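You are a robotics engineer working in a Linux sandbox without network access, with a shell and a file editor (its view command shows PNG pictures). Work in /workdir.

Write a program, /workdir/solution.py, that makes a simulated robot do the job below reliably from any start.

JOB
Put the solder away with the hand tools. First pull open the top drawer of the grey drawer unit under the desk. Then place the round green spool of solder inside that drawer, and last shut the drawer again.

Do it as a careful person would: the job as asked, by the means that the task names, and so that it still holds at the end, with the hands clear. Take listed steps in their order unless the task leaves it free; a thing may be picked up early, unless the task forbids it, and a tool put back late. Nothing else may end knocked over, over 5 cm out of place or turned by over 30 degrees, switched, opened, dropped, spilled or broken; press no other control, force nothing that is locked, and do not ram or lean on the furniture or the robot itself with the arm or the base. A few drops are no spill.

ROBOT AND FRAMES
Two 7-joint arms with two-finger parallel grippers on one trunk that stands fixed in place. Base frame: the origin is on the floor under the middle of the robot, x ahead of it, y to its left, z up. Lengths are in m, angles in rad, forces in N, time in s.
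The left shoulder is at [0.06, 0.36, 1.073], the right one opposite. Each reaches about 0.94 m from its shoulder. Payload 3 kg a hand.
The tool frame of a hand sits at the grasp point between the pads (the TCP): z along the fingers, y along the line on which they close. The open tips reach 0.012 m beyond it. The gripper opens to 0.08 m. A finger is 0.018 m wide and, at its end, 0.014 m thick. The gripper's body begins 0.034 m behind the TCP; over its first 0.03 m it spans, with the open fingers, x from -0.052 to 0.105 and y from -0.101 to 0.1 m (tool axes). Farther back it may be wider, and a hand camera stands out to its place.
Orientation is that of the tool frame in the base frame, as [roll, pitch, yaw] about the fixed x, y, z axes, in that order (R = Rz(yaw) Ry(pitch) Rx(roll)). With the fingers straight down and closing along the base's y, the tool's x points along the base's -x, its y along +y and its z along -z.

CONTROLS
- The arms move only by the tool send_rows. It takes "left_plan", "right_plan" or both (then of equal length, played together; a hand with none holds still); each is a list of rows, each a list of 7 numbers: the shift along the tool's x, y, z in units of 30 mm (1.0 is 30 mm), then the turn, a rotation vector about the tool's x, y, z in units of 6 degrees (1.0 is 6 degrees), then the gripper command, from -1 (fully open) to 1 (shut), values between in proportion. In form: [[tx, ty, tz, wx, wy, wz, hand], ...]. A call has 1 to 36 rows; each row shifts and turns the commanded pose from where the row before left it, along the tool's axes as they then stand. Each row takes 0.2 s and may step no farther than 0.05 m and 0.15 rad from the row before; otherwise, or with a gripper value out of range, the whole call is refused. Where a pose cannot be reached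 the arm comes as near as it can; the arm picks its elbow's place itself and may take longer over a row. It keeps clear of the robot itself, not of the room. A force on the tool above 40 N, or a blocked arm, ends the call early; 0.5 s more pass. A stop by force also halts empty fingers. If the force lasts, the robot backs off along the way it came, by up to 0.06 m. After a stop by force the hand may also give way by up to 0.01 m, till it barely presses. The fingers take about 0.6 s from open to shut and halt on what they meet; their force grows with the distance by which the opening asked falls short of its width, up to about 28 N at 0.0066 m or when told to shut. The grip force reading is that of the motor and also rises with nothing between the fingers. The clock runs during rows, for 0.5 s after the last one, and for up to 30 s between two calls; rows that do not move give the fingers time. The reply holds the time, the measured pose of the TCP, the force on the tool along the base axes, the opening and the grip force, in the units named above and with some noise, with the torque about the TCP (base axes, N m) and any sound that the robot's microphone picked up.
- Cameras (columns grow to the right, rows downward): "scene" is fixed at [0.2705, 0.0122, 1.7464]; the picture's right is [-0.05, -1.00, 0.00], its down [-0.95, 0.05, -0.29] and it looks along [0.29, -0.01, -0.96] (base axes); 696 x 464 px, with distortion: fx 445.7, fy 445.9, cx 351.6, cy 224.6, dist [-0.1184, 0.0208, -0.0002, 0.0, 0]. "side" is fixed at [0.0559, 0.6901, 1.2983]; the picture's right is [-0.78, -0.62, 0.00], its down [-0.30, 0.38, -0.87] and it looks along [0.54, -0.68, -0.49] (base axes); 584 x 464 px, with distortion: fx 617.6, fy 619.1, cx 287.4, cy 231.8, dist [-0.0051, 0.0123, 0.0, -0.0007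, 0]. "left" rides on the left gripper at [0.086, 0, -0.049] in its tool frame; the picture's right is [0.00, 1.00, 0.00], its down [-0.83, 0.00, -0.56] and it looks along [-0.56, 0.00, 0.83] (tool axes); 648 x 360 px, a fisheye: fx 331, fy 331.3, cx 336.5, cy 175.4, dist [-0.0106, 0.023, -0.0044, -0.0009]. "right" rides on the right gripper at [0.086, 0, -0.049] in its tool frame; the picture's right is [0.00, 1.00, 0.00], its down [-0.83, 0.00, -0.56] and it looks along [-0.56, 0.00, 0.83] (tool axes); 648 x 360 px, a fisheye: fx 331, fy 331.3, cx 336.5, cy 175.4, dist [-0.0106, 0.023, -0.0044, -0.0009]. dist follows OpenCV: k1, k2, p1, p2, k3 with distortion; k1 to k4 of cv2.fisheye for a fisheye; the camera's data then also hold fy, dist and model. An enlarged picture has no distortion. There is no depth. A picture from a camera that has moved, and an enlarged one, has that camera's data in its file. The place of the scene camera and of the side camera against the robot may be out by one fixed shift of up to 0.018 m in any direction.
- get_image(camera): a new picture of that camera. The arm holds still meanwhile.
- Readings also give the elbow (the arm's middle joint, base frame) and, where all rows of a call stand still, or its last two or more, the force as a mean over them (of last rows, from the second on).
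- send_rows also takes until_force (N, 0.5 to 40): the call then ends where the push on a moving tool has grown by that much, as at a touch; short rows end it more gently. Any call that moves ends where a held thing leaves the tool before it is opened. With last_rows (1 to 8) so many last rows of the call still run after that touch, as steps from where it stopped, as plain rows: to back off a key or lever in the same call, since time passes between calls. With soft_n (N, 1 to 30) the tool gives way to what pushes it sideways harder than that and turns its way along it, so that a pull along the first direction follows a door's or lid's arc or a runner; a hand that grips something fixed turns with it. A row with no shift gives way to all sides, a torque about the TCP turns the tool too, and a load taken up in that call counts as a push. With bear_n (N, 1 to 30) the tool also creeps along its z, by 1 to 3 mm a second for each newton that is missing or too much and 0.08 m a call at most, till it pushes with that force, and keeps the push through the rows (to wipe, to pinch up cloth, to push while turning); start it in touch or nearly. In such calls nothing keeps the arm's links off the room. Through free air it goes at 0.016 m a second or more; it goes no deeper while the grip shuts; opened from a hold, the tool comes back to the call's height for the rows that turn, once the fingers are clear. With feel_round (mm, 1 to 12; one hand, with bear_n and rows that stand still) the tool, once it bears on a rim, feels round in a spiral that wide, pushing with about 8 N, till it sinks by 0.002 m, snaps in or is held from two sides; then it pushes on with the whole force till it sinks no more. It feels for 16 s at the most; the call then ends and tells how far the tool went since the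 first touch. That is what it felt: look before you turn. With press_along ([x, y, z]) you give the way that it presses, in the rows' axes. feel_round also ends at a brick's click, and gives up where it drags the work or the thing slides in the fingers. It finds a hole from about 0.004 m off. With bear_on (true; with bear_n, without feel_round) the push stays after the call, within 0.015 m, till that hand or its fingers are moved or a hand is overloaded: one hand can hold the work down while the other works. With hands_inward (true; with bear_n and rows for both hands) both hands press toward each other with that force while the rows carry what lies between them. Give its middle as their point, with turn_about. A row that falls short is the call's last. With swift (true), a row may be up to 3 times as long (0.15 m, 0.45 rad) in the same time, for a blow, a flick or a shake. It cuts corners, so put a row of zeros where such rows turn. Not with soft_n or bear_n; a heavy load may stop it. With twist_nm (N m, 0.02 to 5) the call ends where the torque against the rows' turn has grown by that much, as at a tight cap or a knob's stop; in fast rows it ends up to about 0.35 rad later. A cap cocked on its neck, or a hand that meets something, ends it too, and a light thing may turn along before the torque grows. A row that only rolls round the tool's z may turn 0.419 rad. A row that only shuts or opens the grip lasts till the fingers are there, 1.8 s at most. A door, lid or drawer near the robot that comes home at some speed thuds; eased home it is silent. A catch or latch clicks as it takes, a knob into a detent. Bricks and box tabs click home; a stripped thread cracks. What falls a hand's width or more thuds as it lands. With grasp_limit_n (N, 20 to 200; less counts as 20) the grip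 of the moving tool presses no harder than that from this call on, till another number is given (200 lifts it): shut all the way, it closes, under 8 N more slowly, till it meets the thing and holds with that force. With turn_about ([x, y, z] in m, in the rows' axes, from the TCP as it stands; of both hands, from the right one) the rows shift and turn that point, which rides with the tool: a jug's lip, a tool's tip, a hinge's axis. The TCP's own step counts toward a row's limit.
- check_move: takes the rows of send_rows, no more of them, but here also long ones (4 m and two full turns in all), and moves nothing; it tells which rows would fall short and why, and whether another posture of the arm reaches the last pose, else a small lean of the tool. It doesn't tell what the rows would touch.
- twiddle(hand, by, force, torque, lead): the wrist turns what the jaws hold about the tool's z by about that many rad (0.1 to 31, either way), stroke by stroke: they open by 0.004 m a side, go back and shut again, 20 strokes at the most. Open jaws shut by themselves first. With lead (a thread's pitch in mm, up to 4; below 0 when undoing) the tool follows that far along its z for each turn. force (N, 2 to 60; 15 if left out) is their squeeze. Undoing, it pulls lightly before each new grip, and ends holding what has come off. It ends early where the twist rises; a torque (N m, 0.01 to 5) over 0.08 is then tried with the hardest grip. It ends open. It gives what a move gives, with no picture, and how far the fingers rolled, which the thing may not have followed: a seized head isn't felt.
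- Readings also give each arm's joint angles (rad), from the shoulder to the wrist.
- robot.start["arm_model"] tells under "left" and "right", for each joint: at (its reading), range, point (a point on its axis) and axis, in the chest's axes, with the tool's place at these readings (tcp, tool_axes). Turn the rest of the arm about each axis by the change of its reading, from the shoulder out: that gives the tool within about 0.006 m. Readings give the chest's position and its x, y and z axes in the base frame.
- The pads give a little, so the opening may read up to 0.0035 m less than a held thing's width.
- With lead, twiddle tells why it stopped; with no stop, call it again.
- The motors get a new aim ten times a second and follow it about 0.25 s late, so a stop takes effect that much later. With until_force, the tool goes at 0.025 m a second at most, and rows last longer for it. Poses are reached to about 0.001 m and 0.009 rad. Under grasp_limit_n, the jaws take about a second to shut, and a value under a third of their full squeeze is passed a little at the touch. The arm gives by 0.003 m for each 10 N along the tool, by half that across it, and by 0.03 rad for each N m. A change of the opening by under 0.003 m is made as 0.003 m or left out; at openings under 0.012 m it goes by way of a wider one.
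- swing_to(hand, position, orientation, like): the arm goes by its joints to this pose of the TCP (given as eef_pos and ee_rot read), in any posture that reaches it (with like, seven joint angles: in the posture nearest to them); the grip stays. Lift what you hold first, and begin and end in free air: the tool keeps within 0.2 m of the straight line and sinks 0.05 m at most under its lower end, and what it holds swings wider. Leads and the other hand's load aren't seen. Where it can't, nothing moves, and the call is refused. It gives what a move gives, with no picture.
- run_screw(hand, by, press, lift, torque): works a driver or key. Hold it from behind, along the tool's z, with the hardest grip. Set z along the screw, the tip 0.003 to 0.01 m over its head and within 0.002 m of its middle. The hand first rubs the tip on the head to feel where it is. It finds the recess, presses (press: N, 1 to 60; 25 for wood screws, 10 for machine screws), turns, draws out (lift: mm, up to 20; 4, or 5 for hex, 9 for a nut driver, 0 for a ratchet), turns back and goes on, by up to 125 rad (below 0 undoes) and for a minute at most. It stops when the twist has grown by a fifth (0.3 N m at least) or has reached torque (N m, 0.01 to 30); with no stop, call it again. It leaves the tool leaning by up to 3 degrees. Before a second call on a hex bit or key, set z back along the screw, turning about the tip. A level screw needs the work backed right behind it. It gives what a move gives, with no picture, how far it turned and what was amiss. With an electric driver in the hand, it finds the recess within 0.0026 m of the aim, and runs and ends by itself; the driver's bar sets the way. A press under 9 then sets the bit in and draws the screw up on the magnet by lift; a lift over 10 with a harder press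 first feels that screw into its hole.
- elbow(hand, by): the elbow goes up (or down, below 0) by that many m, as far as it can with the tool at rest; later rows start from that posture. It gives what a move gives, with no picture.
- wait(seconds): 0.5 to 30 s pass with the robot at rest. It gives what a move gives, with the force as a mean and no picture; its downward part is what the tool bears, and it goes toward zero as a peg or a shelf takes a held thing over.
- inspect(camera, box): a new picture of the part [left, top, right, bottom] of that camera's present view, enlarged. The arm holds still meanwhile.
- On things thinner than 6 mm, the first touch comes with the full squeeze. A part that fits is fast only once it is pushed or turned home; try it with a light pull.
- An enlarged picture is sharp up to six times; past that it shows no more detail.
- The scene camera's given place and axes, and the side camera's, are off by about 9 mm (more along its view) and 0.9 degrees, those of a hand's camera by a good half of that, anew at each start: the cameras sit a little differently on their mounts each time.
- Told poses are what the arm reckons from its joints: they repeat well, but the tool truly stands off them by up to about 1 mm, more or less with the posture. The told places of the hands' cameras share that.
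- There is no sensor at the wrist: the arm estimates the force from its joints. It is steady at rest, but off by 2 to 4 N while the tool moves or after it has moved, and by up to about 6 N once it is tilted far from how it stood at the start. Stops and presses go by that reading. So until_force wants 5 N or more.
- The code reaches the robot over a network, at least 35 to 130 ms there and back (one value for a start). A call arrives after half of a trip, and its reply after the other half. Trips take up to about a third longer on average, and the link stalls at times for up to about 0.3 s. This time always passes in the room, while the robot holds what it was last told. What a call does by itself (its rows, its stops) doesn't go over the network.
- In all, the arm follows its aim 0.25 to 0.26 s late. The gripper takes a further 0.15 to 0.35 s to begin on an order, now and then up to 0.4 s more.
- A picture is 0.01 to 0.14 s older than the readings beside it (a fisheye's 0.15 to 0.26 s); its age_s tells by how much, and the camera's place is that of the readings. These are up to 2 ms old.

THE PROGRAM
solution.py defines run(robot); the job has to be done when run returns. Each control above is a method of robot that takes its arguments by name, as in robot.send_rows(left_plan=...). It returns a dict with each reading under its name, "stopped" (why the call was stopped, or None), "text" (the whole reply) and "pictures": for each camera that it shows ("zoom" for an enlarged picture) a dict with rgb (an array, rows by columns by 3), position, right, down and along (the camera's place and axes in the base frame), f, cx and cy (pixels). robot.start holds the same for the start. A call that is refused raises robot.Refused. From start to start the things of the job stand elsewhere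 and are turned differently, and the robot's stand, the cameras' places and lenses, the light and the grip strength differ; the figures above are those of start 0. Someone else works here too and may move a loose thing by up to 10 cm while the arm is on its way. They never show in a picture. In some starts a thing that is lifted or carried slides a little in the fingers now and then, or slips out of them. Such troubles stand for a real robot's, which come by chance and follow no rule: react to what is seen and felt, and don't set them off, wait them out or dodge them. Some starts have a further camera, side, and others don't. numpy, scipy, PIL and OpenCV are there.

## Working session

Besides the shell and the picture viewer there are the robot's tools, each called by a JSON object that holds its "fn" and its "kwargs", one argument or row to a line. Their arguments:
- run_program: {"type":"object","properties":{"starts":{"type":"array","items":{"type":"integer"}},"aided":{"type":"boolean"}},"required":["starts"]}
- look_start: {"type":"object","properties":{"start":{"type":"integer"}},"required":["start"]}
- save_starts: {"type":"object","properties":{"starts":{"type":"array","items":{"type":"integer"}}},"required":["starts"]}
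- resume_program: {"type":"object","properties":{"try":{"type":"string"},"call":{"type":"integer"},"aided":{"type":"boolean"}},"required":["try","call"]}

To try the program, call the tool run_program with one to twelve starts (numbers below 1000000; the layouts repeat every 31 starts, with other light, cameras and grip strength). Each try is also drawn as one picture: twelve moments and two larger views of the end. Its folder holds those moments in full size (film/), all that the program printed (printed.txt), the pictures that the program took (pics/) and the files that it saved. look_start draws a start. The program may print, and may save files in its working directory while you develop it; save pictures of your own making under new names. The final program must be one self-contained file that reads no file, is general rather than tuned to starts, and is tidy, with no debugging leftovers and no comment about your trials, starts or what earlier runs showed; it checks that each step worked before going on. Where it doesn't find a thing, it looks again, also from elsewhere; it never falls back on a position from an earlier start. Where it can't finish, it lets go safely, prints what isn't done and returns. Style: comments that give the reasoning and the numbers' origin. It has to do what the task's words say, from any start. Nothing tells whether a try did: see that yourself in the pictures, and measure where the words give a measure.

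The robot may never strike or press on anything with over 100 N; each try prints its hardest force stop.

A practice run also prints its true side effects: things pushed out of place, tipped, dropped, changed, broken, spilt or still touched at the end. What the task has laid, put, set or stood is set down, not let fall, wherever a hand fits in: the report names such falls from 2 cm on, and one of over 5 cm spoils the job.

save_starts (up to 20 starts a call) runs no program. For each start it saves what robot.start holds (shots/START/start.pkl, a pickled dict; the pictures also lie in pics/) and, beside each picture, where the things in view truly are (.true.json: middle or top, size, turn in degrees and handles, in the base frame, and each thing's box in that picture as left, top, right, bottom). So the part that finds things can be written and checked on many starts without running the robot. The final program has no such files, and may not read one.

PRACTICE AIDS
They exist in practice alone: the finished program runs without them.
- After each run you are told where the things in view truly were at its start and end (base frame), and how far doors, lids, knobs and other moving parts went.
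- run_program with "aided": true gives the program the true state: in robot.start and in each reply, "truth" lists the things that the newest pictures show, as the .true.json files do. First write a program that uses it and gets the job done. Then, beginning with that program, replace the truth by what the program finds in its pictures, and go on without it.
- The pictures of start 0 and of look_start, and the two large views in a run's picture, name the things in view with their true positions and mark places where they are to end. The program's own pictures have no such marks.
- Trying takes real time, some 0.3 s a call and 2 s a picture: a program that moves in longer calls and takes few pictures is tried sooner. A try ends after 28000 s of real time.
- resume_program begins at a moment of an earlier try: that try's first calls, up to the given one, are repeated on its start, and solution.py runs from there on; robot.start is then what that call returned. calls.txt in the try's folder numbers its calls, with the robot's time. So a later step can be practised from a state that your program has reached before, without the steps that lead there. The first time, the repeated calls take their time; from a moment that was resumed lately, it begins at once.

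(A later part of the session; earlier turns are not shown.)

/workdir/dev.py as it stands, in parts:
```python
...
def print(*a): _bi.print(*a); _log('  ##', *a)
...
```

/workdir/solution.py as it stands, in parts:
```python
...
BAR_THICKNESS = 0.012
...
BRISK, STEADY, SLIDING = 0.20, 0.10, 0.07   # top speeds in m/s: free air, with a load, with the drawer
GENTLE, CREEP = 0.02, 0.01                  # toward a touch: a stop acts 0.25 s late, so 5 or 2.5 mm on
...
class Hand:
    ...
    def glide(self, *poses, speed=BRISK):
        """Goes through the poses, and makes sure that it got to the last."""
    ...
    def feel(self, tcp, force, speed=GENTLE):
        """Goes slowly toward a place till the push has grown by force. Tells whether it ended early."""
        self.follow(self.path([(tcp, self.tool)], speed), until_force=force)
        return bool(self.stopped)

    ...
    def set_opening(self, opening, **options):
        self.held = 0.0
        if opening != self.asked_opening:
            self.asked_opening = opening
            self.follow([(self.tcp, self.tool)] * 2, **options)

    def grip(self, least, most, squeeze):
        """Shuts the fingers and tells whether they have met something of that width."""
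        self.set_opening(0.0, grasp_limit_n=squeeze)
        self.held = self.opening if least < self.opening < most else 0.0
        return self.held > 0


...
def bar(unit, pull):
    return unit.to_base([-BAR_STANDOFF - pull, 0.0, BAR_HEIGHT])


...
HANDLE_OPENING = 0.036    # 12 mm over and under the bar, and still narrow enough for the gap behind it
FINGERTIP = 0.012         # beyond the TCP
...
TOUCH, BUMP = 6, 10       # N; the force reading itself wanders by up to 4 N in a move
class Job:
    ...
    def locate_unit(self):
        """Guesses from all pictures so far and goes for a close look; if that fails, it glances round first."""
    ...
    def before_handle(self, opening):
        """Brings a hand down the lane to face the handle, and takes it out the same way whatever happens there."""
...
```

{"fn": "run_program", "kwargs": {
  "starts": [141,142,143,144,145,146,147,148,149,150,151,152]
}}

```text
start 141: the program ran to its end; ended at 239 s after 101 calls; force stops 0; side effects: none; picture: runs/016_start141/film.png
truly, at the start (base frame, m): top drawer unit drawer middle [0.855, 0.02, 0.523], slid to 0.0 (shut 0.0, open 0.415); solder spool middle [0.852, -0.052, 0.763], turned 44.0 degrees; green pack plug middle [0.936, -0.177, 0.754], turned 132.0 degrees
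truly, at the end (base frame, m): top drawer unit drawer middle [0.855, 0.02, 0.523], slid to -0.0 (shut 0.0, open 0.415); solder spool middle [0.867, -0.034, 0.495], turned -4.0 degrees
truly, parts that move: top drawer unit drawer slides from 0 (shut) to 415 (open) mm: 0 at the start, 0 to 371.4 on the way, -0 at the end; second drawer unit drawer slides from 0 (shut) to 415 (open) mm: 0 at the start, 0 to 0 on the way, 0 at the end; third drawer unit drawer slides from 0 (shut) to 415 (open) mm: 0 at the start, 0 to 0 on the way, 0 at the end
Done: the spool is in the top drawer, and the drawer is shut.

start 142: the program ran to its end; ended at 181 s after 87 calls; force stops 0; side effects: none; picture: runs/016_start142/film.png
truly, at the start (base frame, m): top drawer unit drawer middle [0.855, -0.03, 0.523], slid to 0.0 (shut 0.0, open 0.415); solder spool middle [0.702, -0.179, 0.763], turned 97.0 degrees
truly, at the end (base frame, m): top drawer unit drawer middle [0.855, -0.03, 0.523], slid to -0.0 (shut 0.0, open 0.415); solder spool middle [0.869, -0.08, 0.495], turned 71.0 degrees
truly, parts that move: top drawer unit drawer slides from 0 (shut) to 415 (open) mm: 0 at the start, 0 to 371.9 on the way, -0 at the end; second drawer unit drawer slides from 0 (shut) to 415 (open) mm: 0 at the start, 0 to 0 on the way, 0 at the end; third drawer unit drawer slides from 0 (shut) to 415 (open) mm: 0 at the start, 0 to 0 on the way, 0 at the end
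Done: the spool is in the top drawer, and the drawer is shut.

start 143: the program ran to its end; ended at 196 s after 85 calls; force stops 0; side effects: none; picture: runs/016_start143/film.png
truly, at the start (base frame, m): top drawer unit drawer middle [0.905, -0.03, 0.523], slid to 0.0 (shut 0.0, open 0.415); solder spool middle [0.842, -0.013, 0.763], turned -166.0 degrees
truly, at the end (base frame, m): top drawer unit drawer middle [0.905, -0.03, 0.523], slid to -0.0 (shut 0.0, open 0.415); solder spool middle [0.918, -0.08, 0.495], turned 159.0 degrees
truly, parts that move: top drawer unit drawer slides from 0 (shut) to 415 (open) mm: 0 at the start, 0 to 371.9 on the way, -0 at the end; second drawer unit drawer slides from 0 (shut) to 415 (open) mm: 0 at the start, 0 to 0 on the way, 0 at the end; third drawer unit drawer slides from 0 (shut) to 415 (open) mm: 0 at the start, 0 to 0 on the way, 0 at the end
Done: the spool is in the top drawer, and the drawer is shut.

start 144: the program ran to its end; ended at 160 s after 69 calls; force stops 0; side effects: none; picture: runs/016_start144/film.png
truly, at the start (base frame, m): top drawer unit drawer middle [0.905, -0.03, 0.523], slid to 0.0 (shut 0.0, open 0.415); solder spool middle [0.786, -0.164, 0.763], turned 96.0 degrees; blue pack plug middle [1.005, 0.282, 0.754], turned 24.0 degrees; blue pack minus lead middle [1.021, 0.223, 0.761]; blue pack plus lead middle [1.028, 0.225, 0.761]
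truly, at the end (base frame, m): top drawer unit drawer middle [0.905, -0.03, 0.523], slid to -0.0 (shut 0.0, open 0.415); solder spool middle [0.918, -0.082, 0.495], turned 71.0 degrees
truly, parts that move: top drawer unit drawer slides from 0 (shut) to 415 (open) mm: 0 at the start, 0 to 371 on the way, -0 at the end; second drawer unit drawer slides from 0 (shut) to 415 (open) mm: 0 at the start, 0 to 0 on the way, 0 at the end; third drawer unit drawer slides from 0 (shut) to 415 (open) mm: 0 at the start, 0 to 0 on the way, 0 at the end
Done: the spool is in the top drawer, and the drawer is shut.

start 145: the program ran to its end; ended at 263 s after 111 calls; force stops 0; side effects: none; picture: runs/016_start145/film.png
truly, at the start (base frame, m): top drawer unit drawer middle [0.905, 0.02, 0.523], slid to 0.0 (shut 0.0, open 0.415); solder spool middle [0.85, -0.265, 0.763], turned 14.0 degrees
truly, at the end (base frame, m): top drawer unit drawer middle [0.905, 0.02, 0.523], slid to -0.0 (shut 0.0, open 0.415); solder spool middle [0.917, -0.031, 0.495], turned -1.0 degrees
truly, parts that move: top drawer unit drawer slides from 0 (shut) to 415 (open) mm: 0 at the start, 0 to 372.4 on the way, -0 at the end; second drawer unit drawer slides from 0 (shut) to 415 (open) mm: 0 at the start, 0 to 0 on the way, 0 at the end; third drawer unit drawer slides from 0 (shut) to 415 (open) mm: 0 at the start, 0 to 0 on the way, 0 at the end; thrust stand throttle turns from 0 (shut) to 180 (open) degrees: 0 at the start, 0 to 0 on the way, 0 at the end
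Done: the spool is in the top drawer, and the drawer is shut.

start 146: the program ran to its end; ended at 159 s after 70 calls; force stops 0; side effects: none; picture: runs/016_start146/film.png
truly, at the start (base frame, m): top drawer unit drawer middle [0.855, -0.03, 0.523], slid to 0.0 (shut 0.0, open 0.415); solder spool middle [0.844, -0.318, 0.763], turned 104.0 degrees
truly, at the end (base frame, m): top drawer unit drawer middle [0.855, -0.03, 0.523], slid to -0.0 (shut 0.0, open 0.415); solder spool middle [0.865, -0.085, 0.495], turned 90.0 degrees
truly, parts that move: top drawer unit drawer slides from 0 (shut) to 415 (open) mm: 0 at the start, 0 to 370.6 on the way, -0 at the end; second drawer unit drawer slides from 0 (shut) to 415 (open) mm: 0 at the start, 0 to 0 on the way, 0 at the end; third drawer unit drawer slides from 0 (shut) to 415 (open) mm: 0 at the start, 0 to 0 on the way, 0 at the end; thrust stand throttle turns from 0 (shut) to 180 (open) degrees: 0 at the start, 0 to 0 on the way, 0 at the end
Done: the spool is in the top drawer, and the drawer is shut.

start 147: the program ran to its end; ended at 159 s after 69 calls; force stops 0; side effects: none; picture: runs/016_start147/film.png
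truly, at the start (base frame, m): top drawer unit drawer middle [0.905, -0.08, 0.523], slid to 0.0 (shut 0.0, open 0.415); solder spool middle [0.796, -0.247, 0.763], turned 57.0 degrees
truly, at the end (base frame, m): top drawer unit drawer middle [0.905, -0.08, 0.523], slid to -0.0 (shut 0.0, open 0.415); solder spool middle [0.914, -0.131, 0.495], turned 37.0 degrees
truly, parts that move: top drawer unit drawer slides from 0 (shut) to 415 (open) mm: 0 at the start, 0 to 372 on the way, -0 at the end; second drawer unit drawer slides from 0 (shut) to 415 (open) mm: 0 at the start, 0 to 0 on the way, 0 at the end; third drawer unit drawer slides from 0 (shut) to 415 (open) mm: 0 at the start, 0 to 0 on the way, 0 at the end
Done: the spool is in the top drawer, and the drawer is shut.

start 148: the program ran to its end; ended at 219 s after 97 calls; force stops 1, the hardest at 40 N; side effects: none; picture: runs/016_start148/film.png
truly, at the start (base frame, m): top drawer unit drawer middle [0.905, 0.02, 0.523], slid to 0.0 (shut 0.0, open 0.415); solder spool middle [0.861, 0.02, 0.763], turned 80.0 degrees
truly, at the end (base frame, m): top drawer unit drawer middle [0.905, 0.02, 0.523], slid to -0.0 (shut 0.0, open 0.415); solder spool middle [0.917, -0.034, 0.495], turned 89.0 degrees
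truly, parts that move: top drawer unit drawer slides from 0 (shut) to 415 (open) mm: 0 at the start, 0 to 371.8 on the way, -0 at the end; second drawer unit drawer slides from 0 (shut) to 415 (open) mm: 0 at the start, 0 to 0 on the way, 0 at the end; third drawer unit drawer slides from 0 (shut) to 415 (open) mm: 0 at the start, 0 to 0 on the way, 0 at the end
Done: the spool is in the top drawer, and the drawer is shut.

start 149: the program ran to its end; ended at 197 s after 86 calls; force stops 0; side effects: none; picture: runs/016_start149/film.png
truly, at the start (base frame, m): top drawer unit drawer middle [0.905, -0.08, 0.523], slid to 0.0 (shut 0.0, open 0.415); solder spool middle [0.9, -0.225, 0.763], turned 150.0 degrees
truly, at the end (base frame, m): top drawer unit drawer middle [0.905, -0.08, 0.523], slid to -0.0 (shut 0.0, open 0.415); solder spool middle [0.914, -0.148, 0.495], turned 61.0 degrees
truly, parts that move: top drawer unit drawer slides from 0 (shut) to 415 (open) mm: 0 at the start, 0 to 370.9 on the way, -0 at the end; second drawer unit drawer slides from 0 (shut) to 415 (open) mm: 0 at the start, 0 to 0 on the way, 0 at the end; third drawer unit drawer slides from 0 (shut) to 415 (open) mm: 0 at the start, 0 to 0 on the way, 0 at the end; thrust stand throttle turns from 0 (shut) to 180 (open) degrees: 0 at the start, 0 to 0 on the way, 0 at the end
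Done: the spool is in the top drawer, and the drawer is shut.

start 150: the program ran to its end; ended at 189 s after 85 calls; force stops 0; side effects: none; picture: runs/016_start150/film.png
truly, at the start (base frame, m): top drawer unit drawer middle [0.855, 0.02, 0.523], slid to 0.0 (shut 0.0, open 0.415); solder spool middle [0.701, -0.16, 0.763], turned 5.0 degrees
truly, at the end (base frame, m): top drawer unit drawer middle [0.855, 0.02, 0.523], slid to -0.0 (shut 0.0, open 0.415); solder spool middle [0.851, -0.06, 0.495], turned -81.0 degrees
truly, parts that move: top drawer unit drawer slides from 0 (shut) to 415 (open) mm: 0 at the start, 0 to 373.2 on the way, -0 at the end; second drawer unit drawer slides from 0 (shut) to 415 (open) mm: 0 at the start, 0 to 0 on the way, 0 at the end; third drawer unit drawer slides from 0 (shut) to 415 (open) mm: 0 at the start, 0 to 0 on the way, 0 at the end
Done: the spool is in the top drawer, and the drawer is shut.

start 151: the program ran to its end; ended at 160 s after 69 calls; force stops 0; side effects: none; picture: runs/016_start151/film.png
truly, at the start (base frame, m): top drawer unit drawer middle [0.905, -0.08, 0.523], slid to 0.0 (shut 0.0, open 0.415); solder spool middle [0.809, -0.328, 0.763], turned -174.0 degrees
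truly, at the end (base frame, m): top drawer unit drawer middle [0.905, -0.08, 0.523], slid to -0.0 (shut 0.0, open 0.415); solder spool middle [0.921, -0.134, 0.495], turned 173.0 degrees
truly, parts that move: top drawer unit drawer slides from 0 (shut) to 415 (open) mm: 0 at the start, 0 to 373 on the way, -0 at the end; second drawer unit drawer slides from 0 (shut) to 415 (open) mm: 0 at the start, 0 to 0 on the way, 0 at the end; third drawer unit drawer slides from 0 (shut) to 415 (open) mm: 0 at the start, 0 to 0 on the way, 0 at the end
Done: the spool is in the top drawer, and the drawer is shut.

start 152: the program ran to its end; ended at 160 s after 73 calls; force stops 0; side effects: none; picture: runs/016_start152/film.png
truly, at the start (base frame, m): top drawer unit drawer middle [0.905, -0.08, 0.523], slid to 0.0 (shut 0.0, open 0.415); solder spool middle [0.773, -0.292, 0.763], turned -129.0 degrees
truly, at the end (base frame, m): top drawer unit drawer middle [0.905, -0.08, 0.523], slid to -0.0 (shut 0.0, open 0.415); solder spool middle [0.92, -0.13, 0.495], turned -146.0 degrees
truly, parts that move: top drawer unit drawer slides from 0 (shut) to 415 (open) mm: 0 at the start, 0 to 372.9 on the way, -0 at the end; second drawer unit drawer slides from 0 (shut) to 415 (open) mm: 0 at the start, 0 to 0 on the way, 0 at the end; third drawer unit drawer slides from 0 (shut) to 415 (open) mm: 0 at the start, 0 to 0 on the way, 0 at the end
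Done: the spool is in the top drawer, and the drawer is shut.
```

```bash
cd /workdir && ls runs/016_start148; cut -c1-230 runs/016_start148/calls.txt | tail -50; grep -l -i "held thing" runs/016_*/calls.txt; cat slips.py | head -40
```

```text
calls.txt
film
film.png
pics
printed.txt
solution.py
48 111.7 s get_image
49 113.5 s send_rows
50 113.8 s get_image
51 117.3 s send_rows
52 119.4 s send_rows
53 121.0 s send_rows
54 122.3 s send_rows
55 125.8 s send_rows
56 125.9 s get_image
57 129.4 s send_rows
58 129.5 s get_image
59 132.3 s send_rows
60 132.4 s get_image
61 134.3 s send_rows
62 134.4 s get_image
63 137.9 s send_rows
64 139.8 s send_rows
65 141.2 s send_rows
66 148.0 s send_rows
67 154.3 s send_rows
68 155.6 s send_rows
69 157.0 s send_rows
70 160.9 s send_rows
71 162.3 s send_rows
72 162.3 s get_image
73 164.4 s send_rows
74 167.6 s send_rows
75 170.4 s send_rows
76 172.4 s send_rows
77 176.8 s send_rows
78 177.7 s send_rows
79 181.2 s send_rows
80 182.9 s send_rows
81 183.0 s get_image
82 185.4 s send_rows
83 187.0 s send_rows
84 190.2 s swing_to
85 190.3 s check_move
86 193.3 s send_rows
87 194.7 s send_rows
88 196.7 s send_rows
89 198.8 s send_rows
90 201.6 s send_rows
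91 204.3 s send_rows
92 207.3 s send_rows
93 210.6 s swing_to
94 212.9 s send_rows
95 214.9 s send_rows
96 215.0 s get_image
97 218.7 s send_rows
import glob,re,sys
pat=sys.argv[1] if len(sys.argv)>1 else '0'
for d in sorted(glob.glob(f'runs/{pat}*')):
    try: L=open(d+'/dev.log').read().split('\n')
    except: continue
    out=[];t0=None
    for l in L:
        m=re.match(r'(\d+) ([\d.]+) (\S+) ([lr]) \[(.*?)\] F \[.*?\] w ([\d.]+)',l)
        if not m: continue
        t=float(m[2]);who=m[3];p=[float(x) for x in m[5].split(',')];w=float(m[6])
        if 'pick>grip' in who: t0=t;w0=w;z0=p[2]
        if t0 and 'held thing left' in l or (t0 and 'held thin' in l): out.append(f'SLIP@{t-t0:.1f}s z{p[2]:.3f} w0={w0}');t0=None
        if t0 and 'set_down>feel' in who:
            ref=0.771 if p[2]>0.7 else 0.503
            out.append(f'{"desk" if p[2]>0.7 else "drw"} dz{(p[2]-z0-(ref-0.771))*1000:+.1f} w{w0}>{w}')
    if out: print(d[5:],' | '.join(out))
```

View /workdir/runs/016_start148/film.png

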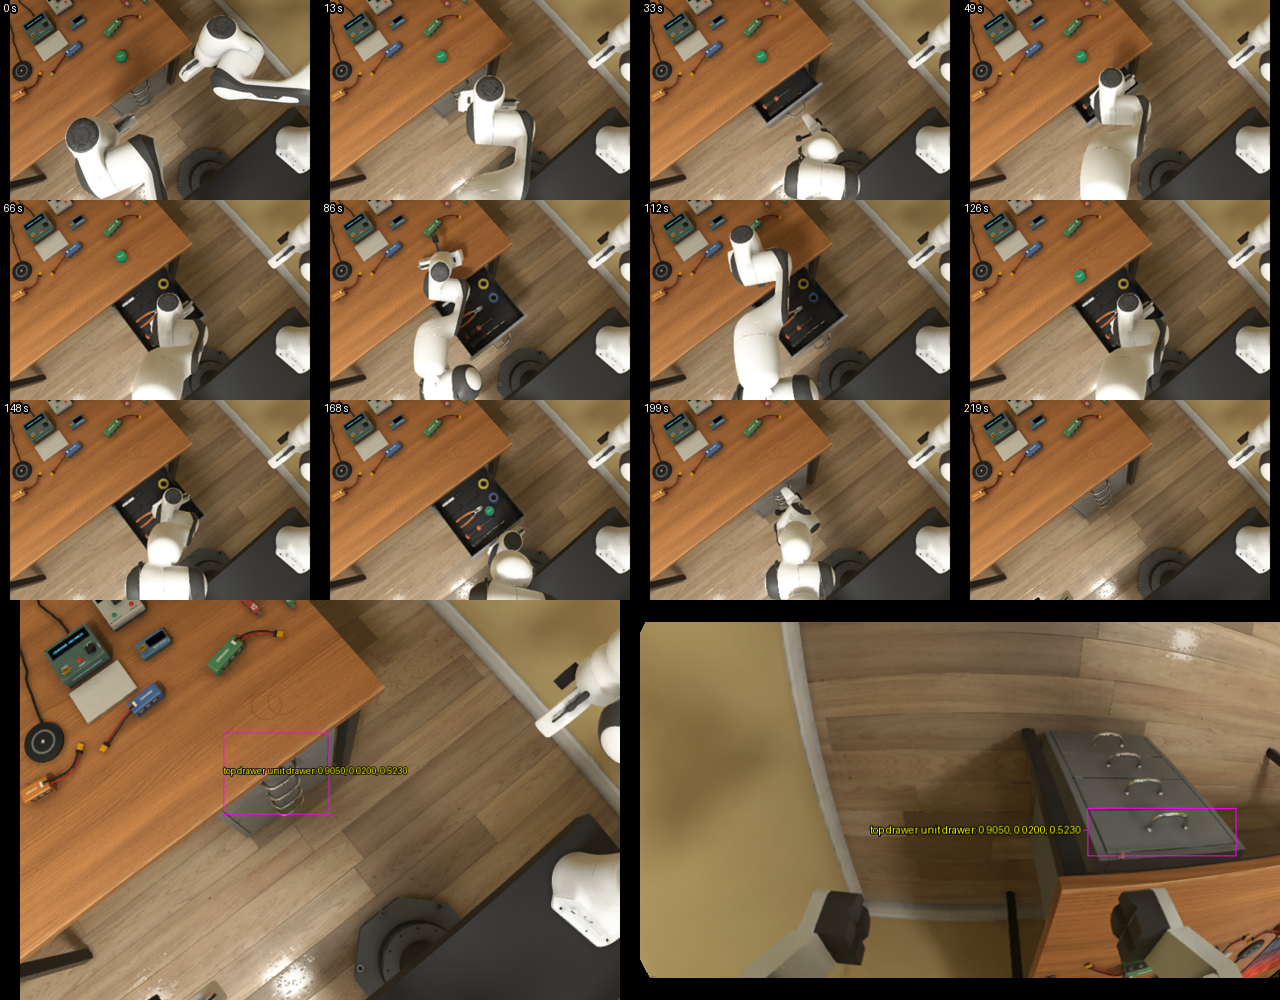

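```bash
cd /workdir && cat dev.py; for d in runs/014_start* runs/015_start*; do echo -n "$d: "; grep "push_handle>feel" $d/dev.log | cut -c1-220; done
```

```text
# ======== development overlay ========
import pickle as _pk, traceback as _tb, time as _tm
np.set_printoptions(precision=4, suppress=True, linewidth=200)
_REC = []; _LOG = open("dev.log", "w"); _ST = {}
import builtins as _bi
def _log(*a): _bi.print(*a, file=_LOG, flush=True)
def print(*a): _bi.print(*a); _log('  ##', *a)
class _Spy:
    def __init__(s, r): s._r = r; s.start = r.start; s.Refused = r.Refused; s.n = 0; s.last = r.start; _ST['spy'] = s; s.note(r.start)
    def note(s, rep):
        for t in rep.get('truth') or []: _ST[t['name']] = t
    def __getattr__(s, name):
        f = getattr(s._r, name)
        def call(**kw):
            s.n += 1
            who = '>'.join(fr.name for fr in _tb.extract_stack()[:-1] if fr.name not in ('run', '_run', 'follow', 'go', '<module>') and 'solution' in fr.filename)
            try: rep = f(**kw)
            except Exception as e: _log(s.n, who, name, 'REFUSED', e); raise
            s.note(rep)
            h = kw.get('hand') or ('left' if 'left_plan' in kw else 'right')
            if name in ('send_rows', 'swing_to', 'wait'):
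                s.last = rep
                extra = [l for l in rep['text'].split('\n') if not l.startswith(('left_', 'right_', 'chest', 'time', 'left joints', 'right joints'))]
                _log(s.n, rep['time'], who, h[0], rep[h + '_eef_pos'], 'F', rep[h + '_force'], 'w', rep[h + '_width'], 'q', np.round(rep[h + '_joint angles'], 2).tolist(), (rep['stopped'] or '')[:110], [e[:200] for e in extra if not e.startswith(('stopped','stops so'))] or '')
            elif name == 'check_move': _log(s.n, who, rep['text'])
            else:
                c = kw['camera']; l = s.last
                _REC.append(dict(n=s.n, who=who, cam=c, kind=name, pic=list(rep['pictures'].values())[0], truth=rep.get('truth'),
                                 pose={k: l[c + k] for k in ('_eef_pos', '_ee_rot', '_width')} if c in ('left', 'right') else None))
                _log(s.n, who, name, c, [(t['name'][:6], t.get('now', t.get('centre'))) for t in rep.get('truth') or [] if t['name'] in ('solder spool', 'top drawer unit drawer')])
            return rep
        return call
_run = run
def run(robot):
    spy = _Spy(robot)
    try: _run(spy)
    finally: _pk.dump(dict(start=robot.start, rec=_REC), open('rec.pkl', 'wb'))

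def _wrap(name):
    f = globals()[name]
    def g(*a, **k):
        r = f(*a, **k)
        _log('  ##', name, (r[0].name, r[1]) if name == 'plan_set_down' and r else r)
        return r
    globals()[name] = g
for _n in ('measure_pull', 'measure_ajar', 'find_spool', 'plan_set_down', 'plan_stopover'): _wrap(_n)
_g = Job.green_in_drawer
def _g2(s):
    r = _g(s); _log('  ## green', r * 1e4); return r
Job.green_in_drawer = _g2
_i = Unfinished.__init__
def _i2(s, *a): _log('  !!', type(s).__name__, *a); _i(s, *a)
Unfinished.__init__ = _i2
runs/014_start118: 82 182.5 shut_drawer>push_handle>feel r [0.7037, -0.0778, 0.5557] F [0.2, 2.7, 2.4] w 0.0 q [0.33, 1.42, 0.17, 1.3, -2.55, 0.74, -2.01] stopped in row 13 (right hand): the force on the tool changed by as much as was aske
runs/014_start119: 64 150.9 shut_drawer>push_handle>feel l [0.6551, 0.0219, 0.5569] F [-0.4, 3.3, 4.0] w 0.0 q [0.5, 1.37, 0.09, 1.36, -2.36, 0.68, -2.0] stopped in row 12 (left hand): the force on the tool changed by as much as was asked;
runs/014_start120: 62 146.2 shut_drawer>push_handle>feel r [0.7035, -0.0798, 0.5549] F [-1.0, 1.0, -0.7] w 0.0 q [0.32, 1.42, 0.17, 1.3, -2.56, 0.73, -2.0] stopped in row 13 (right hand): the force on the tool changed by as much as was ask
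runs/014_start121: 80 166.2 shut_drawer>push_handle>feel r [0.7034, -0.0811, 0.5554] F [-0.9, 3.4, -1.8] w 0.0 q [0.34, 1.42, 0.14, 1.3, -2.53, 0.73, -1.99] stopped in row 13 (right hand): the force on the tool changed by as much as was as
runs/014_start122: 62 147.4 shut_drawer>push_handle>feel r [0.655, -0.0813, 0.5574] F [-1.0, 1.3, 0.1] w 0.0 q [0.38, 1.31, 0.12, 1.5, -2.52, 0.72, 1.22] stopped in row 15 (right hand): the force on the tool changed by as much as was asked
runs/014_start123: 66 144.0 shut_drawer>push_handle>feel r [0.6548, -0.0286, 0.5575] F [1.0, 1.4, -1.8] w 0.0 q [0.38, 1.37, 0.21, 1.39, -2.42, 0.74, 1.06] stopped in row 13 (right hand): the force on the tool changed by as much as was ask
runs/014_start124: 138 298.6 shut_drawer>push_handle>feel r [0.7033, -0.0307, 0.5557] F [-2.5, -0.7, 0.7] w 0.0 q [0.5, 1.46, 0.01, 1.17, -2.58, 0.6, -1.8] stopped in row 11 (right hand): the force on the tool changed by as much as was ask
runs/014_start125: 88 196.7 shut_drawer>push_handle>feel r [0.704, -0.0297, 0.5559] F [-4.2, -1.6, 5.1] w 0.0 q [0.46, 1.47, 0.09, 1.17, -2.39, 0.68, -2.04] stopped in row 13 (right hand): the force on the tool changed by as much as was as
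runs/014_start126: 102 245.3 shut_drawer>push_handle>feel l [0.703, 0.0232, 0.5551] F [2.2, 0.6, -3.0] w 0.0 q [0.52, 1.48, 0.03, 1.14, -2.31, 0.66, 1.11] stopped in row 12 (left hand): the force on the tool passed its limit at 40 N (the r
runs/014_start127: 88 205.3 shut_drawer>push_handle>feel l [0.6542, 0.023, 0.5569] F [-1.1, 1.7, 3.0] w 0.0 q [0.46, 1.36, 0.11, 1.38, -2.59, 0.64, 1.3] stopped in row 13 (left hand): the force on the tool changed by as much as was asked; 
runs/014_start128: 64 156.2 shut_drawer>push_handle>feel l [0.7032, 0.0224, 0.5551] F [-0.6, -2.2, -2.5] w 0.0 q [0.51, 1.48, 0.04, 1.14, -2.32, 0.65, 1.1] stopped in row 13 (left hand): the force on the tool changed by as much as was aske
runs/014_start129: 76 168.3 shut_drawer>push_handle>feel r [0.7027, -0.0321, 0.5548] F [-4.0, -0.3, 0.8] w 0.0 q [0.5, 1.46, 0.0, 1.17, -2.57, 0.59, -1.8] stopped in row 13 (right hand): the force on the tool changed by as much as was aske
runs/015_start130: 64 149.3 shut_drawer>push_handle>feel l [0.6538, 0.0228, 0.5563] F [-2.1, 1.7, 2.3] w 0.0 q [0.47, 1.36, 0.09, 1.37, -2.59, 0.63, 1.32] stopped in row 12 (left hand): the force on the tool changed by as much as was asked
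runs/015_start131: 80 177.7 shut_drawer>push_handle>feel r [0.7034, -0.0335, 0.5553] F [1.3, -0.8, -1.6] w 0.0 q [0.49, 1.46, 0.01, 1.18, -2.58, 0.6, -1.8] stopped in row 12 (right hand): the force on the tool changed by as much as was ask
runs/015_start132: 104 234.3 shut_drawer>push_handle>feel r [0.7531, -0.0834, 0.5536] F [-2.7, -1.7, 3.2] w 0.0 q [0.39, 1.55, 0.02, 1.03, -2.71, 0.61, 1.38] stopped in row 13 (right hand): the force on the tool changed by as much as was a
runs/015_start133: 62 141.9 shut_drawer>push_handle>feel r [0.7036, -0.0785, 0.5556] F [-1.6, 1.7, 0.5] w 0.0 q [0.35, 1.42, 0.14, 1.3, -2.53, 0.74, -1.98] stopped in row 13 (right hand): the force on the tool changed by as much as was ask
runs/015_start134: 64 147.7 shut_drawer>push_handle>feel r [0.5498, -0.512, 0.5525] F [3.8, -2.7, 0.9] w 0.0 q [-2.31, -1.6, 2.4, 1.84, -1.03, 0.39, 1.21] stopped in row 11 (right hand): the force on the tool changed by as much as was aske
runs/015_start135: 76 165.2 shut_drawer>push_handle>feel r [0.704, -0.0302, 0.555] F [-2.2, -2.0, 1.3] w 0.0 q [0.45, 1.48, 0.1, 1.16, -2.38, 0.68, -2.06] stopped in row 13 (right hand): the force on the tool changed by as much as was aske
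runs/015_start136: 89 212.2 shut_drawer>push_handle>feel l [0.523, 0.3987, 0.5541] F [-2.1, -1.6, 0.3] w 0.0 q [0.8, 1.37, -0.47, 1.88, -1.16, 0.72, -1.87] stopped in row 13 (left hand): the force on the tool changed by as much as was aske
runs/015_start137: 62 139.4 shut_drawer>push_handle>feel r [0.6538, -0.0793, 0.5559] F [-3.1, -1.9, -2.2] w 0.0 q [0.3, 1.32, 0.21, 1.5, -2.54, 0.77, 1.14] stopped in row 13 (right hand): the force on the tool changed by as much as was ask
runs/015_start138: 78 175.2 shut_drawer>push_handle>feel r [0.7042, -0.0297, 0.5553] F [0.6, 0.8, 0.0] w 0.0 q [0.46, 1.48, 0.09, 1.16, -2.39, 0.68, -2.03] stopped in row 12 (right hand): the force on the tool changed by as much as was ask
runs/015_start139: 63 145.0 shut_drawer>push_handle>feel r [0.6545, -0.028, 0.5572] F [-1.5, -0.1, 1.9] w 0.0 q [0.4, 1.37, 0.19, 1.39, -2.41, 0.72, 1.08] stopped in row 13 (right hand): the force on the tool changed by as much as was aske
runs/015_start140: 62 139.7 shut_drawer>push_handle>feel r [0.6542, -0.0806, 0.5566] F [-0.8, 0.3, -1.6] w 0.0 q [0.29, 1.32, 0.22, 1.51, -2.53, 0.77, 1.14] stopped in row 13 (right hand): the force on the tool changed by as much as was as
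runs/015_start155: 80 185.7 shut_drawer>push_handle>feel r [0.7025, -0.0343, 0.5537] F [1.5, -2.0, 0.0] w 0.0 q [0.5, 1.46, 0.01, 1.18, -2.57, 0.6, -1.8] stopped in row 11 (right hand): the force on the tool passed its limit at 40 N (the r
```

```bash
cd /workdir && for d in runs/014_start126 runs/015_start155 runs/014_start128 runs/014_start129; do echo "== $d"; grep -E "push_handle" $d/dev.log | cut -c1-420 | tail -9; done
```

```text
== runs/014_start126
97 shut_drawer>push_handle>before_handle>can_follow every row is in reach
98 236.8 shut_drawer>push_handle>before_handle>glide l [0.5149, 0.0209, 0.5461] F [1.7, -1.0, -1.4] w 0.0 q [0.71, 1.25, 0.09, 1.77, -2.33, 1.02, 1.41]  
99 238.2 shut_drawer>push_handle>glide l [0.5691, 0.0235, 0.5546] F [1.9, 0.5, -2.8] w 0.0 q [0.65, 1.27, 0.05, 1.66, -2.35, 0.92, 1.35]  
100 240.3 shut_drawer>push_handle>glide l [0.5887, 0.0224, 0.5551] F [-2.5, 4.0, 0.2] w 0.0 q [0.63, 1.28, 0.05, 1.6, -2.36, 0.87, 1.32]  
101 242.5 shut_drawer>push_handle>glide l [0.6849, 0.0226, 0.5554] F [1.4, 1.7, -1.6] w 0.0 q [0.54, 1.44, 0.03, 1.23, -2.33, 0.7, 1.15]  
102 245.3 shut_drawer>push_handle>feel l [0.703, 0.0232, 0.5551] F [2.2, 0.6, -3.0] w 0.0 q [0.52, 1.48, 0.03, 1.14, -2.31, 0.66, 1.11] stopped in row 12 (left hand): the force on the tool passed its limit at 40 N (the readings are from after the ['heard: click']
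103 248.2 shut_drawer>push_handle>before_handle>glide l [0.5147, 0.0228, 0.5458] F [4.9, 0.7, -1.9] w 0.0 q [0.71, 1.25, 0.08, 1.78, -2.33, 1.02, 1.41]  
104 251.2 shut_drawer>push_handle>before_handle>glide l [0.5162, 0.0226, 0.95] F [4.3, 0.6, -3.9] w 0.0 q [0.63, 0.14, 0.1, 2.37, -1.93, 0.68, 0.87]  
105 254.5 shut_drawer>push_handle>before_handle>swing l [0.5144, 0.0222, 0.9502] F [0.9, 0.9, -1.9] w 0.0 q [0.39, 0.21, 0.25, 2.14, -0.07, 0.8, 0.05]  
== runs/015_start155
75 shut_drawer>push_handle>before_handle>can_follow every row is in reach
76 177.6 shut_drawer>push_handle>before_handle>glide r [0.5136, -0.0269, 0.5451] F [1.4, -2.0, 0.2] w 0.0 q [0.68, 1.24, 0.07, 1.82, -2.53, 1.03, -1.6]  
77 178.9 shut_drawer>push_handle>glide r [0.571, -0.0318, 0.5556] F [0.7, -1.8, -1.7] w 0.0 q [0.62, 1.25, 0.05, 1.7, -2.56, 0.91, -1.66]  
78 180.9 shut_drawer>push_handle>glide r [0.5894, -0.032, 0.5548] F [-3.1, -3.7, 0.1] w 0.0 q [0.61, 1.27, 0.03, 1.65, -2.58, 0.87, -1.66]  
79 183.0 shut_drawer>push_handle>glide r [0.6865, -0.0329, 0.5552] F [-3.5, 1.3, 2.2] w 0.0 q [0.53, 1.42, -0.01, 1.26, -2.57, 0.64, -1.76]  
80 185.7 shut_drawer>push_handle>feel r [0.7025, -0.0343, 0.5537] F [1.5, -2.0, 0.0] w 0.0 q [0.5, 1.46, 0.01, 1.18, -2.57, 0.6, -1.8] stopped in row 11 (right hand): the force on the tool passed its limit at 40 N (the readings are from after th ['heard: click']
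81 188.4 shut_drawer>push_handle>before_handle>glide r [0.5161, -0.0273, 0.547] F [0.9, -2.5, -1.2] w 0.0 q [0.68, 1.23, 0.07, 1.82, -2.52, 1.02, -1.62]  
82 191.4 shut_drawer>push_handle>before_handle>glide r [0.5161, -0.0295, 0.9497] F [1.0, -1.5, -1.3] w 0.0 q [0.65, 0.12, 0.03, 2.39, -2.18, 0.57, -2.09]  
83 195.1 shut_drawer>push_handle>before_handle>swing r [0.5153, -0.0287, 0.9498] F [0.1, -1.2, -1.0] w 0.0 q [0.28, 0.21, 0.36, 2.15, -0.1, 0.8, 0.08]  
== runs/014_start128
59 shut_drawer>push_handle>before_handle>can_follow every row is in reach
60 147.2 shut_drawer>push_handle>before_handle>glide l [0.5146, 0.024, 0.5465] F [-0.5, -1.6, -1.0] w 0.0 q [0.69, 1.25, 0.09, 1.78, -2.34, 1.02, 1.4]  
61 148.6 shut_drawer>push_handle>glide l [0.5715, 0.0237, 0.5553] F [-0.9, -2.3, -3.0] w 0.0 q [0.64, 1.26, 0.06, 1.66, -2.37, 0.92, 1.35]  
62 150.7 shut_drawer>push_handle>glide l [0.5905, 0.0221, 0.5553] F [-6.4, -2.5, 2.3] w 0.0 q [0.62, 1.29, 0.06, 1.6, -2.37, 0.89, 1.32]  
63 152.9 shut_drawer>push_handle>glide l [0.6863, 0.0222, 0.5554] F [-5.6, -2.9, 2.4] w 0.0 q [0.52, 1.44, 0.04, 1.23, -2.35, 0.69, 1.16]  
64 156.2 shut_drawer>push_handle>feel l [0.7032, 0.0224, 0.5551] F [-0.6, -2.2, -2.5] w 0.0 q [0.51, 1.48, 0.04, 1.14, -2.32, 0.65, 1.1] stopped in row 13 (left hand): the force on the tool changed by as much as was asked; the commanded pose now l ['heard: click']
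65 159.1 shut_drawer>push_handle>before_handle>glide l [0.5154, 0.0232, 0.5448] F [0.7, -1.1, -2.8] w 0.0 q [0.7, 1.25, 0.09, 1.77, -2.34, 1.02, 1.4]  
66 162.1 shut_drawer>push_handle>before_handle>glide l [0.5128, 0.0244, 0.9503] F [0.0, -3.0, -3.6] w 0.0 q [0.62, 0.13, 0.12, 2.38, -1.95, 0.69, 0.88]  
67 165.4 shut_drawer>push_handle>before_handle>swing l [0.5157, 0.0233, 0.95] F [-0.5, 1.1, -0.1] w 0.0 q [0.38, 0.22, 0.26, 2.13, -0.08, 0.81, 0.05]  
== runs/014_start129
71 shut_drawer>push_handle>before_handle>can_follow every row is in reach
72 159.3 shut_drawer>push_handle>before_handle>glide r [0.514, -0.0259, 0.5464] F [-2.0, 1.4, -0.9] w 0.0 q [0.68, 1.24, 0.07, 1.82, -2.53, 1.02, -1.61]  
73 160.7 shut_drawer>push_handle>glide r [0.5679, -0.0309, 0.5544] F [-4.2, 0.6, -1.2] w 0.0 q [0.62, 1.25, 0.05, 1.71, -2.57, 0.92, -1.65]  
74 162.8 shut_drawer>push_handle>glide r [0.5864, -0.0302, 0.5548] F [-4.7, -1.0, 0.4] w 0.0 q [0.61, 1.26, 0.04, 1.65, -2.58, 0.87, -1.66]  
75 165.0 shut_drawer>push_handle>glide r [0.6844, -0.0313, 0.5556] F [-4.8, 1.5, -1.2] w 0.0 q [0.52, 1.42, 0.01, 1.27, -2.58, 0.64, -1.77]  
76 168.3 shut_drawer>push_handle>feel r [0.7027, -0.0321, 0.5548] F [-4.0, -0.3, 0.8] w 0.0 q [0.5, 1.46, 0.0, 1.17, -2.57, 0.59, -1.8] stopped in row 13 (right hand): the force on the tool changed by as much as was asked; the commanded pose now  ['heard: click']
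77 171.1 shut_drawer>push_handle>before_handle>glide r [0.5139, -0.0269, 0.5456] F [-2.3, 1.1, -0.3] w 0.0 q [0.7, 1.24, 0.06, 1.82, -2.52, 1.02, -1.6]  
78 174.2 shut_drawer>push_handle>before_handle>glide r [0.5149, -0.0265, 0.9491] F [-3.6, -1.1, -2.4] w 0.0 q [0.67, 0.13, 0.02, 2.39, -2.17, 0.58, -2.09]  
79 177.9 shut_drawer>push_handle>before_handle>swing r [0.5145, -0.027, 0.9498] F [-2.8, -1.4, -1.1] w 0.0 q [0.28, 0.21, 0.36, 2.15, -0.1, 0.8, 0.06]  
```

```bash
cd /workdir && cat > exp_push.py <<'EOF'

def run(robot):
    job = Job(robot)
    job.locate_unit()
    u = job.unit
    out = []
    with job.before_handle(HANDLE_OPENING) as (hand, tool):
        def on_bar(pull):
            return bar(u, pull) - tool[:, 2] * (FINGERTIP + BAR_THICKNESS / 2), tool
        for k in range(15):
            speed = (0.01, 0.005, 0.0033)[k % 3]
            hand.set_opening(HANDLE_OPENING)
            hand.glide((bar(u, 0.03), tool))
            hand.feel(bar(u, 0.0), BUMP)
            if not hand.grip(BAR_THICKNESS - 0.004, BAR_THICKNESS + 0.004, 20):
                out.append('nogrip'); continue
            hand.glide((bar(u, 0.035), tool), speed=SLIDING)
            hand.set_opening(HANDLE_OPENING)
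            hand.glide((bar(u, 0.075), tool))
            hand.set_opening(0.0)
            hand.glide(on_bar(0.045), speed=STEADY)
            hand.glide(on_bar(0.02), speed=GENTLE)
            texts = []
            orig = hand.read
            def spy(rep): texts.append(rep); orig(rep)
            hand.read = spy
            hand.feel(on_bar(-0.008)[0], 2 * TOUCH, speed)
            hand.read = orig
            now = [t.get('now') for t in texts[-1].get('truth') or [] if t['name'] == 'top drawer unit drawer']
            kind = 'LIMIT' if 'limit' in hand.stopped else 'felt' if hand.stopped else 'none'
            out.append(f"{speed}:{kind}{'' if 'click' in texts[-1]['text'] else '(no click)'}")
            if kind == 'LIMIT': open('limit.txt', 'a').write(texts[-1]['text'] + '\n\n')
            if k == 0: open('felt.txt', 'a').write(texts[-1]['text'] + '\n\n')
            hand.glide((bar(u, 0.06), tool))
    print(' '.join(out))
EOF
cat src/*.py exp_push.py > solution.py
```

```text
(no output)
```

{"fn": "run_program", "kwargs": {
  "starts": [148,126,155,129,128,145,131,124],
  "aided": true
}}

```text
start 148: the program ran to its end; ended at 395 s after 191 calls; force stops 1, the hardest at 40 N; side effects: none; picture: runs/017_start148/film.png
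truly, at the start (base frame, m): top drawer unit drawer middle [0.905, 0.02, 0.523], slid to 0.0 (shut 0.0, open 0.415); solder spool middle [0.861, 0.02, 0.763], turned 80.0 degrees
truly, at the end (base frame, m): top drawer unit drawer middle [0.905, 0.02, 0.523], slid to -0.0 (shut 0.0, open 0.415); solder spool middle [0.861, 0.02, 0.763], turned 80.0 degrees
truly, parts that move: top drawer unit drawer slides from 0 (shut) to 415 (open) mm: 0 at the start, 0 to 35.2 on the way, -0 at the end; second drawer unit drawer slides from 0 (shut) to 415 (open) mm: 0 at the start, 0 to 0 on the way, 0 at the end; third drawer unit drawer slides from 0 (shut) to 415 (open) mm: 0 at the start, 0 to 0 on the way, 0 at the end
0.01:felt 0.005:felt 0.0033:felt 0.01:felt 0.005:felt 0.0033:felt 0.01:felt 0.005:felt 0.0033:felt 0.01:felt 0.005:felt 0.0033:felt 0.01:felt 0.005:felt 0.0033:felt

start 126: the program ran to its end; ended at 387 s after 191 calls; force stops 3, the hardest at 40 N; side effects: none; picture: runs/017_start126/film.png
truly, at the start (base frame, m): top drawer unit drawer middle [0.905, 0.02, 0.523], slid to 0.0 (shut 0.0, open 0.415); solder spool middle [0.819, -0.216, 0.763], turned -146.0 degrees
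truly, at the end (base frame, m): top drawer unit drawer middle [0.905, 0.02, 0.523], slid to -0.0 (shut 0.0, open 0.415); solder spool middle [0.819, -0.216, 0.763], turned -146.0 degrees
truly, parts that move: top drawer unit drawer slides from 0 (shut) to 415 (open) mm: 0 at the start, 0 to 35.2 on the way, -0 at the end; second drawer unit drawer slides from 0 (shut) to 415 (open) mm: 0 at the start, 0 to 0 on the way, 0 at the end; third drawer unit drawer slides from 0 (shut) to 415 (open) mm: 0 at the start, 0 to 0 on the way, 0 at the end
0.01:felt 0.005:felt 0.0033:felt 0.01:LIMIT 0.005:LIMIT 0.0033:felt 0.01:felt 0.005:felt 0.0033:felt 0.01:felt 0.005:felt 0.0033:felt 0.01:felt 0.005:felt 0.0033:LIMIT

start 155: the program ran to its end; ended at 372 s after 192 calls; force stops 1, the hardest at 40 N; side effects: none; picture: runs/017_start155/film.png
truly, at the start (base frame, m): top drawer unit drawer middle [0.905, -0.03, 0.523], slid to 0.0 (shut 0.0, open 0.415); solder spool middle [0.822, 0.005, 0.763], turned -99.0 degrees
truly, at the end (base frame, m): top drawer unit drawer middle [0.905, -0.03, 0.523], slid to -0.0 (shut 0.0, open 0.415); solder spool middle [0.822, 0.005, 0.763], turned -99.0 degrees
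truly, parts that move: top drawer unit drawer slides from 0 (shut) to 415 (open) mm: 0 at the start, 0 to 35 on the way, -0 at the end; second drawer unit drawer slides from 0 (shut) to 415 (open) mm: 0 at the start, 0 to 0 on the way, 0 at the end; third drawer unit drawer slides from 0 (shut) to 415 (open) mm: 0 at the start, 0 to 0 on the way, 0 at the end
0.01:felt 0.005:felt 0.0033:felt 0.01:felt 0.005:felt 0.0033:felt 0.01:felt 0.005:felt 0.0033:felt 0.01:felt 0.005:felt 0.0033:felt 0.01:LIMIT 0.005:felt 0.0033:felt(no click)

start 129: the program ran to its end; ended at 400 s after 195 calls; force stops 0; side effects: marker was pushed out of place; picture: runs/017_start129/film.png
truly, at the start (base frame, m): top drawer unit drawer middle [0.905, -0.03, 0.523], slid to 0.0 (shut 0.0, open 0.415); solder spool middle [0.769, -0.122, 0.763], turned -83.0 degrees
truly, at the end (base frame, m): top drawer unit drawer middle [0.905, -0.03, 0.523], slid to -0.0 (shut 0.0, open 0.415); solder spool middle [0.769, -0.122, 0.763], turned -83.0 degrees
truly, parts that move: top drawer unit drawer slides from 0 (shut) to 415 (open) mm: 0 at the start, 0 to 34.8 on the way, -0 at the end; second drawer unit drawer slides from 0 (shut) to 415 (open) mm: 0 at the start, 0 to 0 on the way, 0 at the end; third drawer unit drawer slides from 0 (shut) to 415 (open) mm: 0 at the start, 0 to 0 on the way, 0 at the end
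0.01:felt 0.005:felt 0.0033:felt(no click) 0.01:felt 0.005:felt 0.0033:felt(no click) 0.01:felt 0.005:felt 0.0033:felt(no click) 0.01:felt 0.005:felt 0.0033:felt 0.01:felt 0.005:felt 0.0033:felt(no click)

start 128: the program ran to its end; ended at 386 s after 191 calls; force stops 0; side effects: none; picture: runs/017_start128/film.png
truly, at the start (base frame, m): top drawer unit drawer middle [0.905, 0.02, 0.523], slid to 0.0 (shut 0.0, open 0.415); solder spool middle [0.76, -0.093, 0.763], turned 145.0 degrees
truly, at the end (base frame, m): top drawer unit drawer middle [0.905, 0.02, 0.523], slid to -0.0 (shut 0.0, open 0.415); solder spool middle [0.76, -0.093, 0.763], turned 145.0 degrees
truly, parts that move: top drawer unit drawer slides from 0 (shut) to 415 (open) mm: 0 at the start, 0 to 35.2 on the way, -0 at the end; second drawer unit drawer slides from 0 (shut) to 415 (open) mm: 0 at the start, 0 to 0 on the way, 0 at the end; third drawer unit drawer slides from 0 (shut) to 415 (open) mm: 0 at the start, 0 to 0 on the way, 0 at the end
0.01:felt 0.005:felt 0.0033:felt 0.01:felt 0.005:felt 0.0033:felt 0.01:felt 0.005:felt 0.0033:felt 0.01:felt 0.005:felt 0.0033:felt 0.01:felt 0.005:felt 0.0033:felt

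start 145: the program ran to its end; ended at 391 s after 191 calls; force stops 1, the hardest at 40 N; side effects: marker was pushed out of place; picture: runs/017_start145/film.png
truly, at the start (base frame, m): top drawer unit drawer middle [0.905, 0.02, 0.523], slid to 0.0 (shut 0.0, open 0.415); solder spool middle [0.85, -0.265, 0.763], turned 14.0 degrees
truly, at the end (base frame, m): top drawer unit drawer middle [0.905, 0.02, 0.523], slid to -0.0 (shut 0.0, open 0.415); solder spool middle [0.85, -0.265, 0.763], turned 14.0 degrees
truly, parts that move: top drawer unit drawer slides from 0 (shut) to 415 (open) mm: 0 at the start, 0 to 35.1 on the way, -0 at the end; second drawer unit drawer slides from 0 (shut) to 415 (open) mm: 0 at the start, 0 to 0 on the way, 0 at the end; third drawer unit drawer slides from 0 (shut) to 415 (open) mm: 0 at the start, 0 to 0 on the way, 0 at the end
0.01:felt 0.005:felt 0.0033:felt 0.01:LIMIT 0.005:felt 0.0033:felt 0.01:felt 0.005:felt 0.0033:felt 0.01:felt 0.005:felt 0.0033:felt 0.01:felt 0.005:felt 0.0033:felt

start 131: the program ran to its end; ended at 384 s after 194 calls; force stops 0; side effects: none; picture: runs/017_start131/film.png
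truly, at the start (base frame, m): top drawer unit drawer middle [0.905, -0.03, 0.523], slid to 0.0 (shut 0.0, open 0.415); solder spool middle [0.82, -0.076, 0.763], turned -134.0 degrees
truly, at the end (base frame, m): top drawer unit drawer middle [0.905, -0.03, 0.523], slid to -0.0 (shut 0.0, open 0.415); solder spool middle [0.82, -0.076, 0.763], turned -134.0 degrees
truly, parts that move: top drawer unit drawer slides from 0 (shut) to 415 (open) mm: 0 at the start, 0 to 35.2 on the way, -0 at the end; second drawer unit drawer slides from 0 (shut) to 415 (open) mm: 0 at the start, 0 to 0 on the way, 0 at the end; third drawer unit drawer slides from 0 (shut) to 415 (open) mm: 0 at the start, 0 to 0 on the way, 0 at the end
0.01:felt 0.005:felt 0.0033:felt(no click) 0.01:felt 0.005:felt 0.0033:felt 0.01:felt 0.005:felt 0.0033:felt 0.01:felt 0.005:felt 0.0033:felt(no click) 0.01:felt 0.005:felt 0.0033:felt(no click)

start 124: the program ran to its end; ended at 385 s after 191 calls; force stops 0; side effects: none; picture: runs/017_start124/film.png
truly, at the start (base frame, m): top drawer unit drawer middle [0.905, -0.03, 0.523], slid to 0.0 (shut 0.0, open 0.415); solder spool middle [0.822, 0.005, 0.763], turned -99.0 degrees; blue pack plug middle [1.005, 0.282, 0.754], turned 24.0 degrees; blue pack minus lead middle [1.021, 0.224, 0.761]; blue pack plus lead middle [1.028, 0.226, 0.761]
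truly, at the end (base frame, m): top drawer unit drawer middle [0.905, -0.03, 0.523], slid to -0.0 (shut 0.0, open 0.415); solder spool middle [0.822, 0.005, 0.763], turned -99.0 degrees
truly, parts that move: top drawer unit drawer slides from 0 (shut) to 415 (open) mm: 0 at the start, 0 to 34.4 on the way, -0 at the end; second drawer unit drawer slides from 0 (shut) to 415 (open) mm: 0 at the start, 0 to 0 on the way, 0 at the end; third drawer unit drawer slides from 0 (shut) to 415 (open) mm: 0 at the start, 0 to 0 on the way, 0 at the end
0.01:felt 0.005:felt 0.0033:felt 0.01:felt 0.005:felt 0.0033:felt 0.01:felt 0.005:felt 0.0033:felt 0.01:felt 0.005:felt 0.0033:felt 0.01:felt 0.005:felt 0.0033:felt
```

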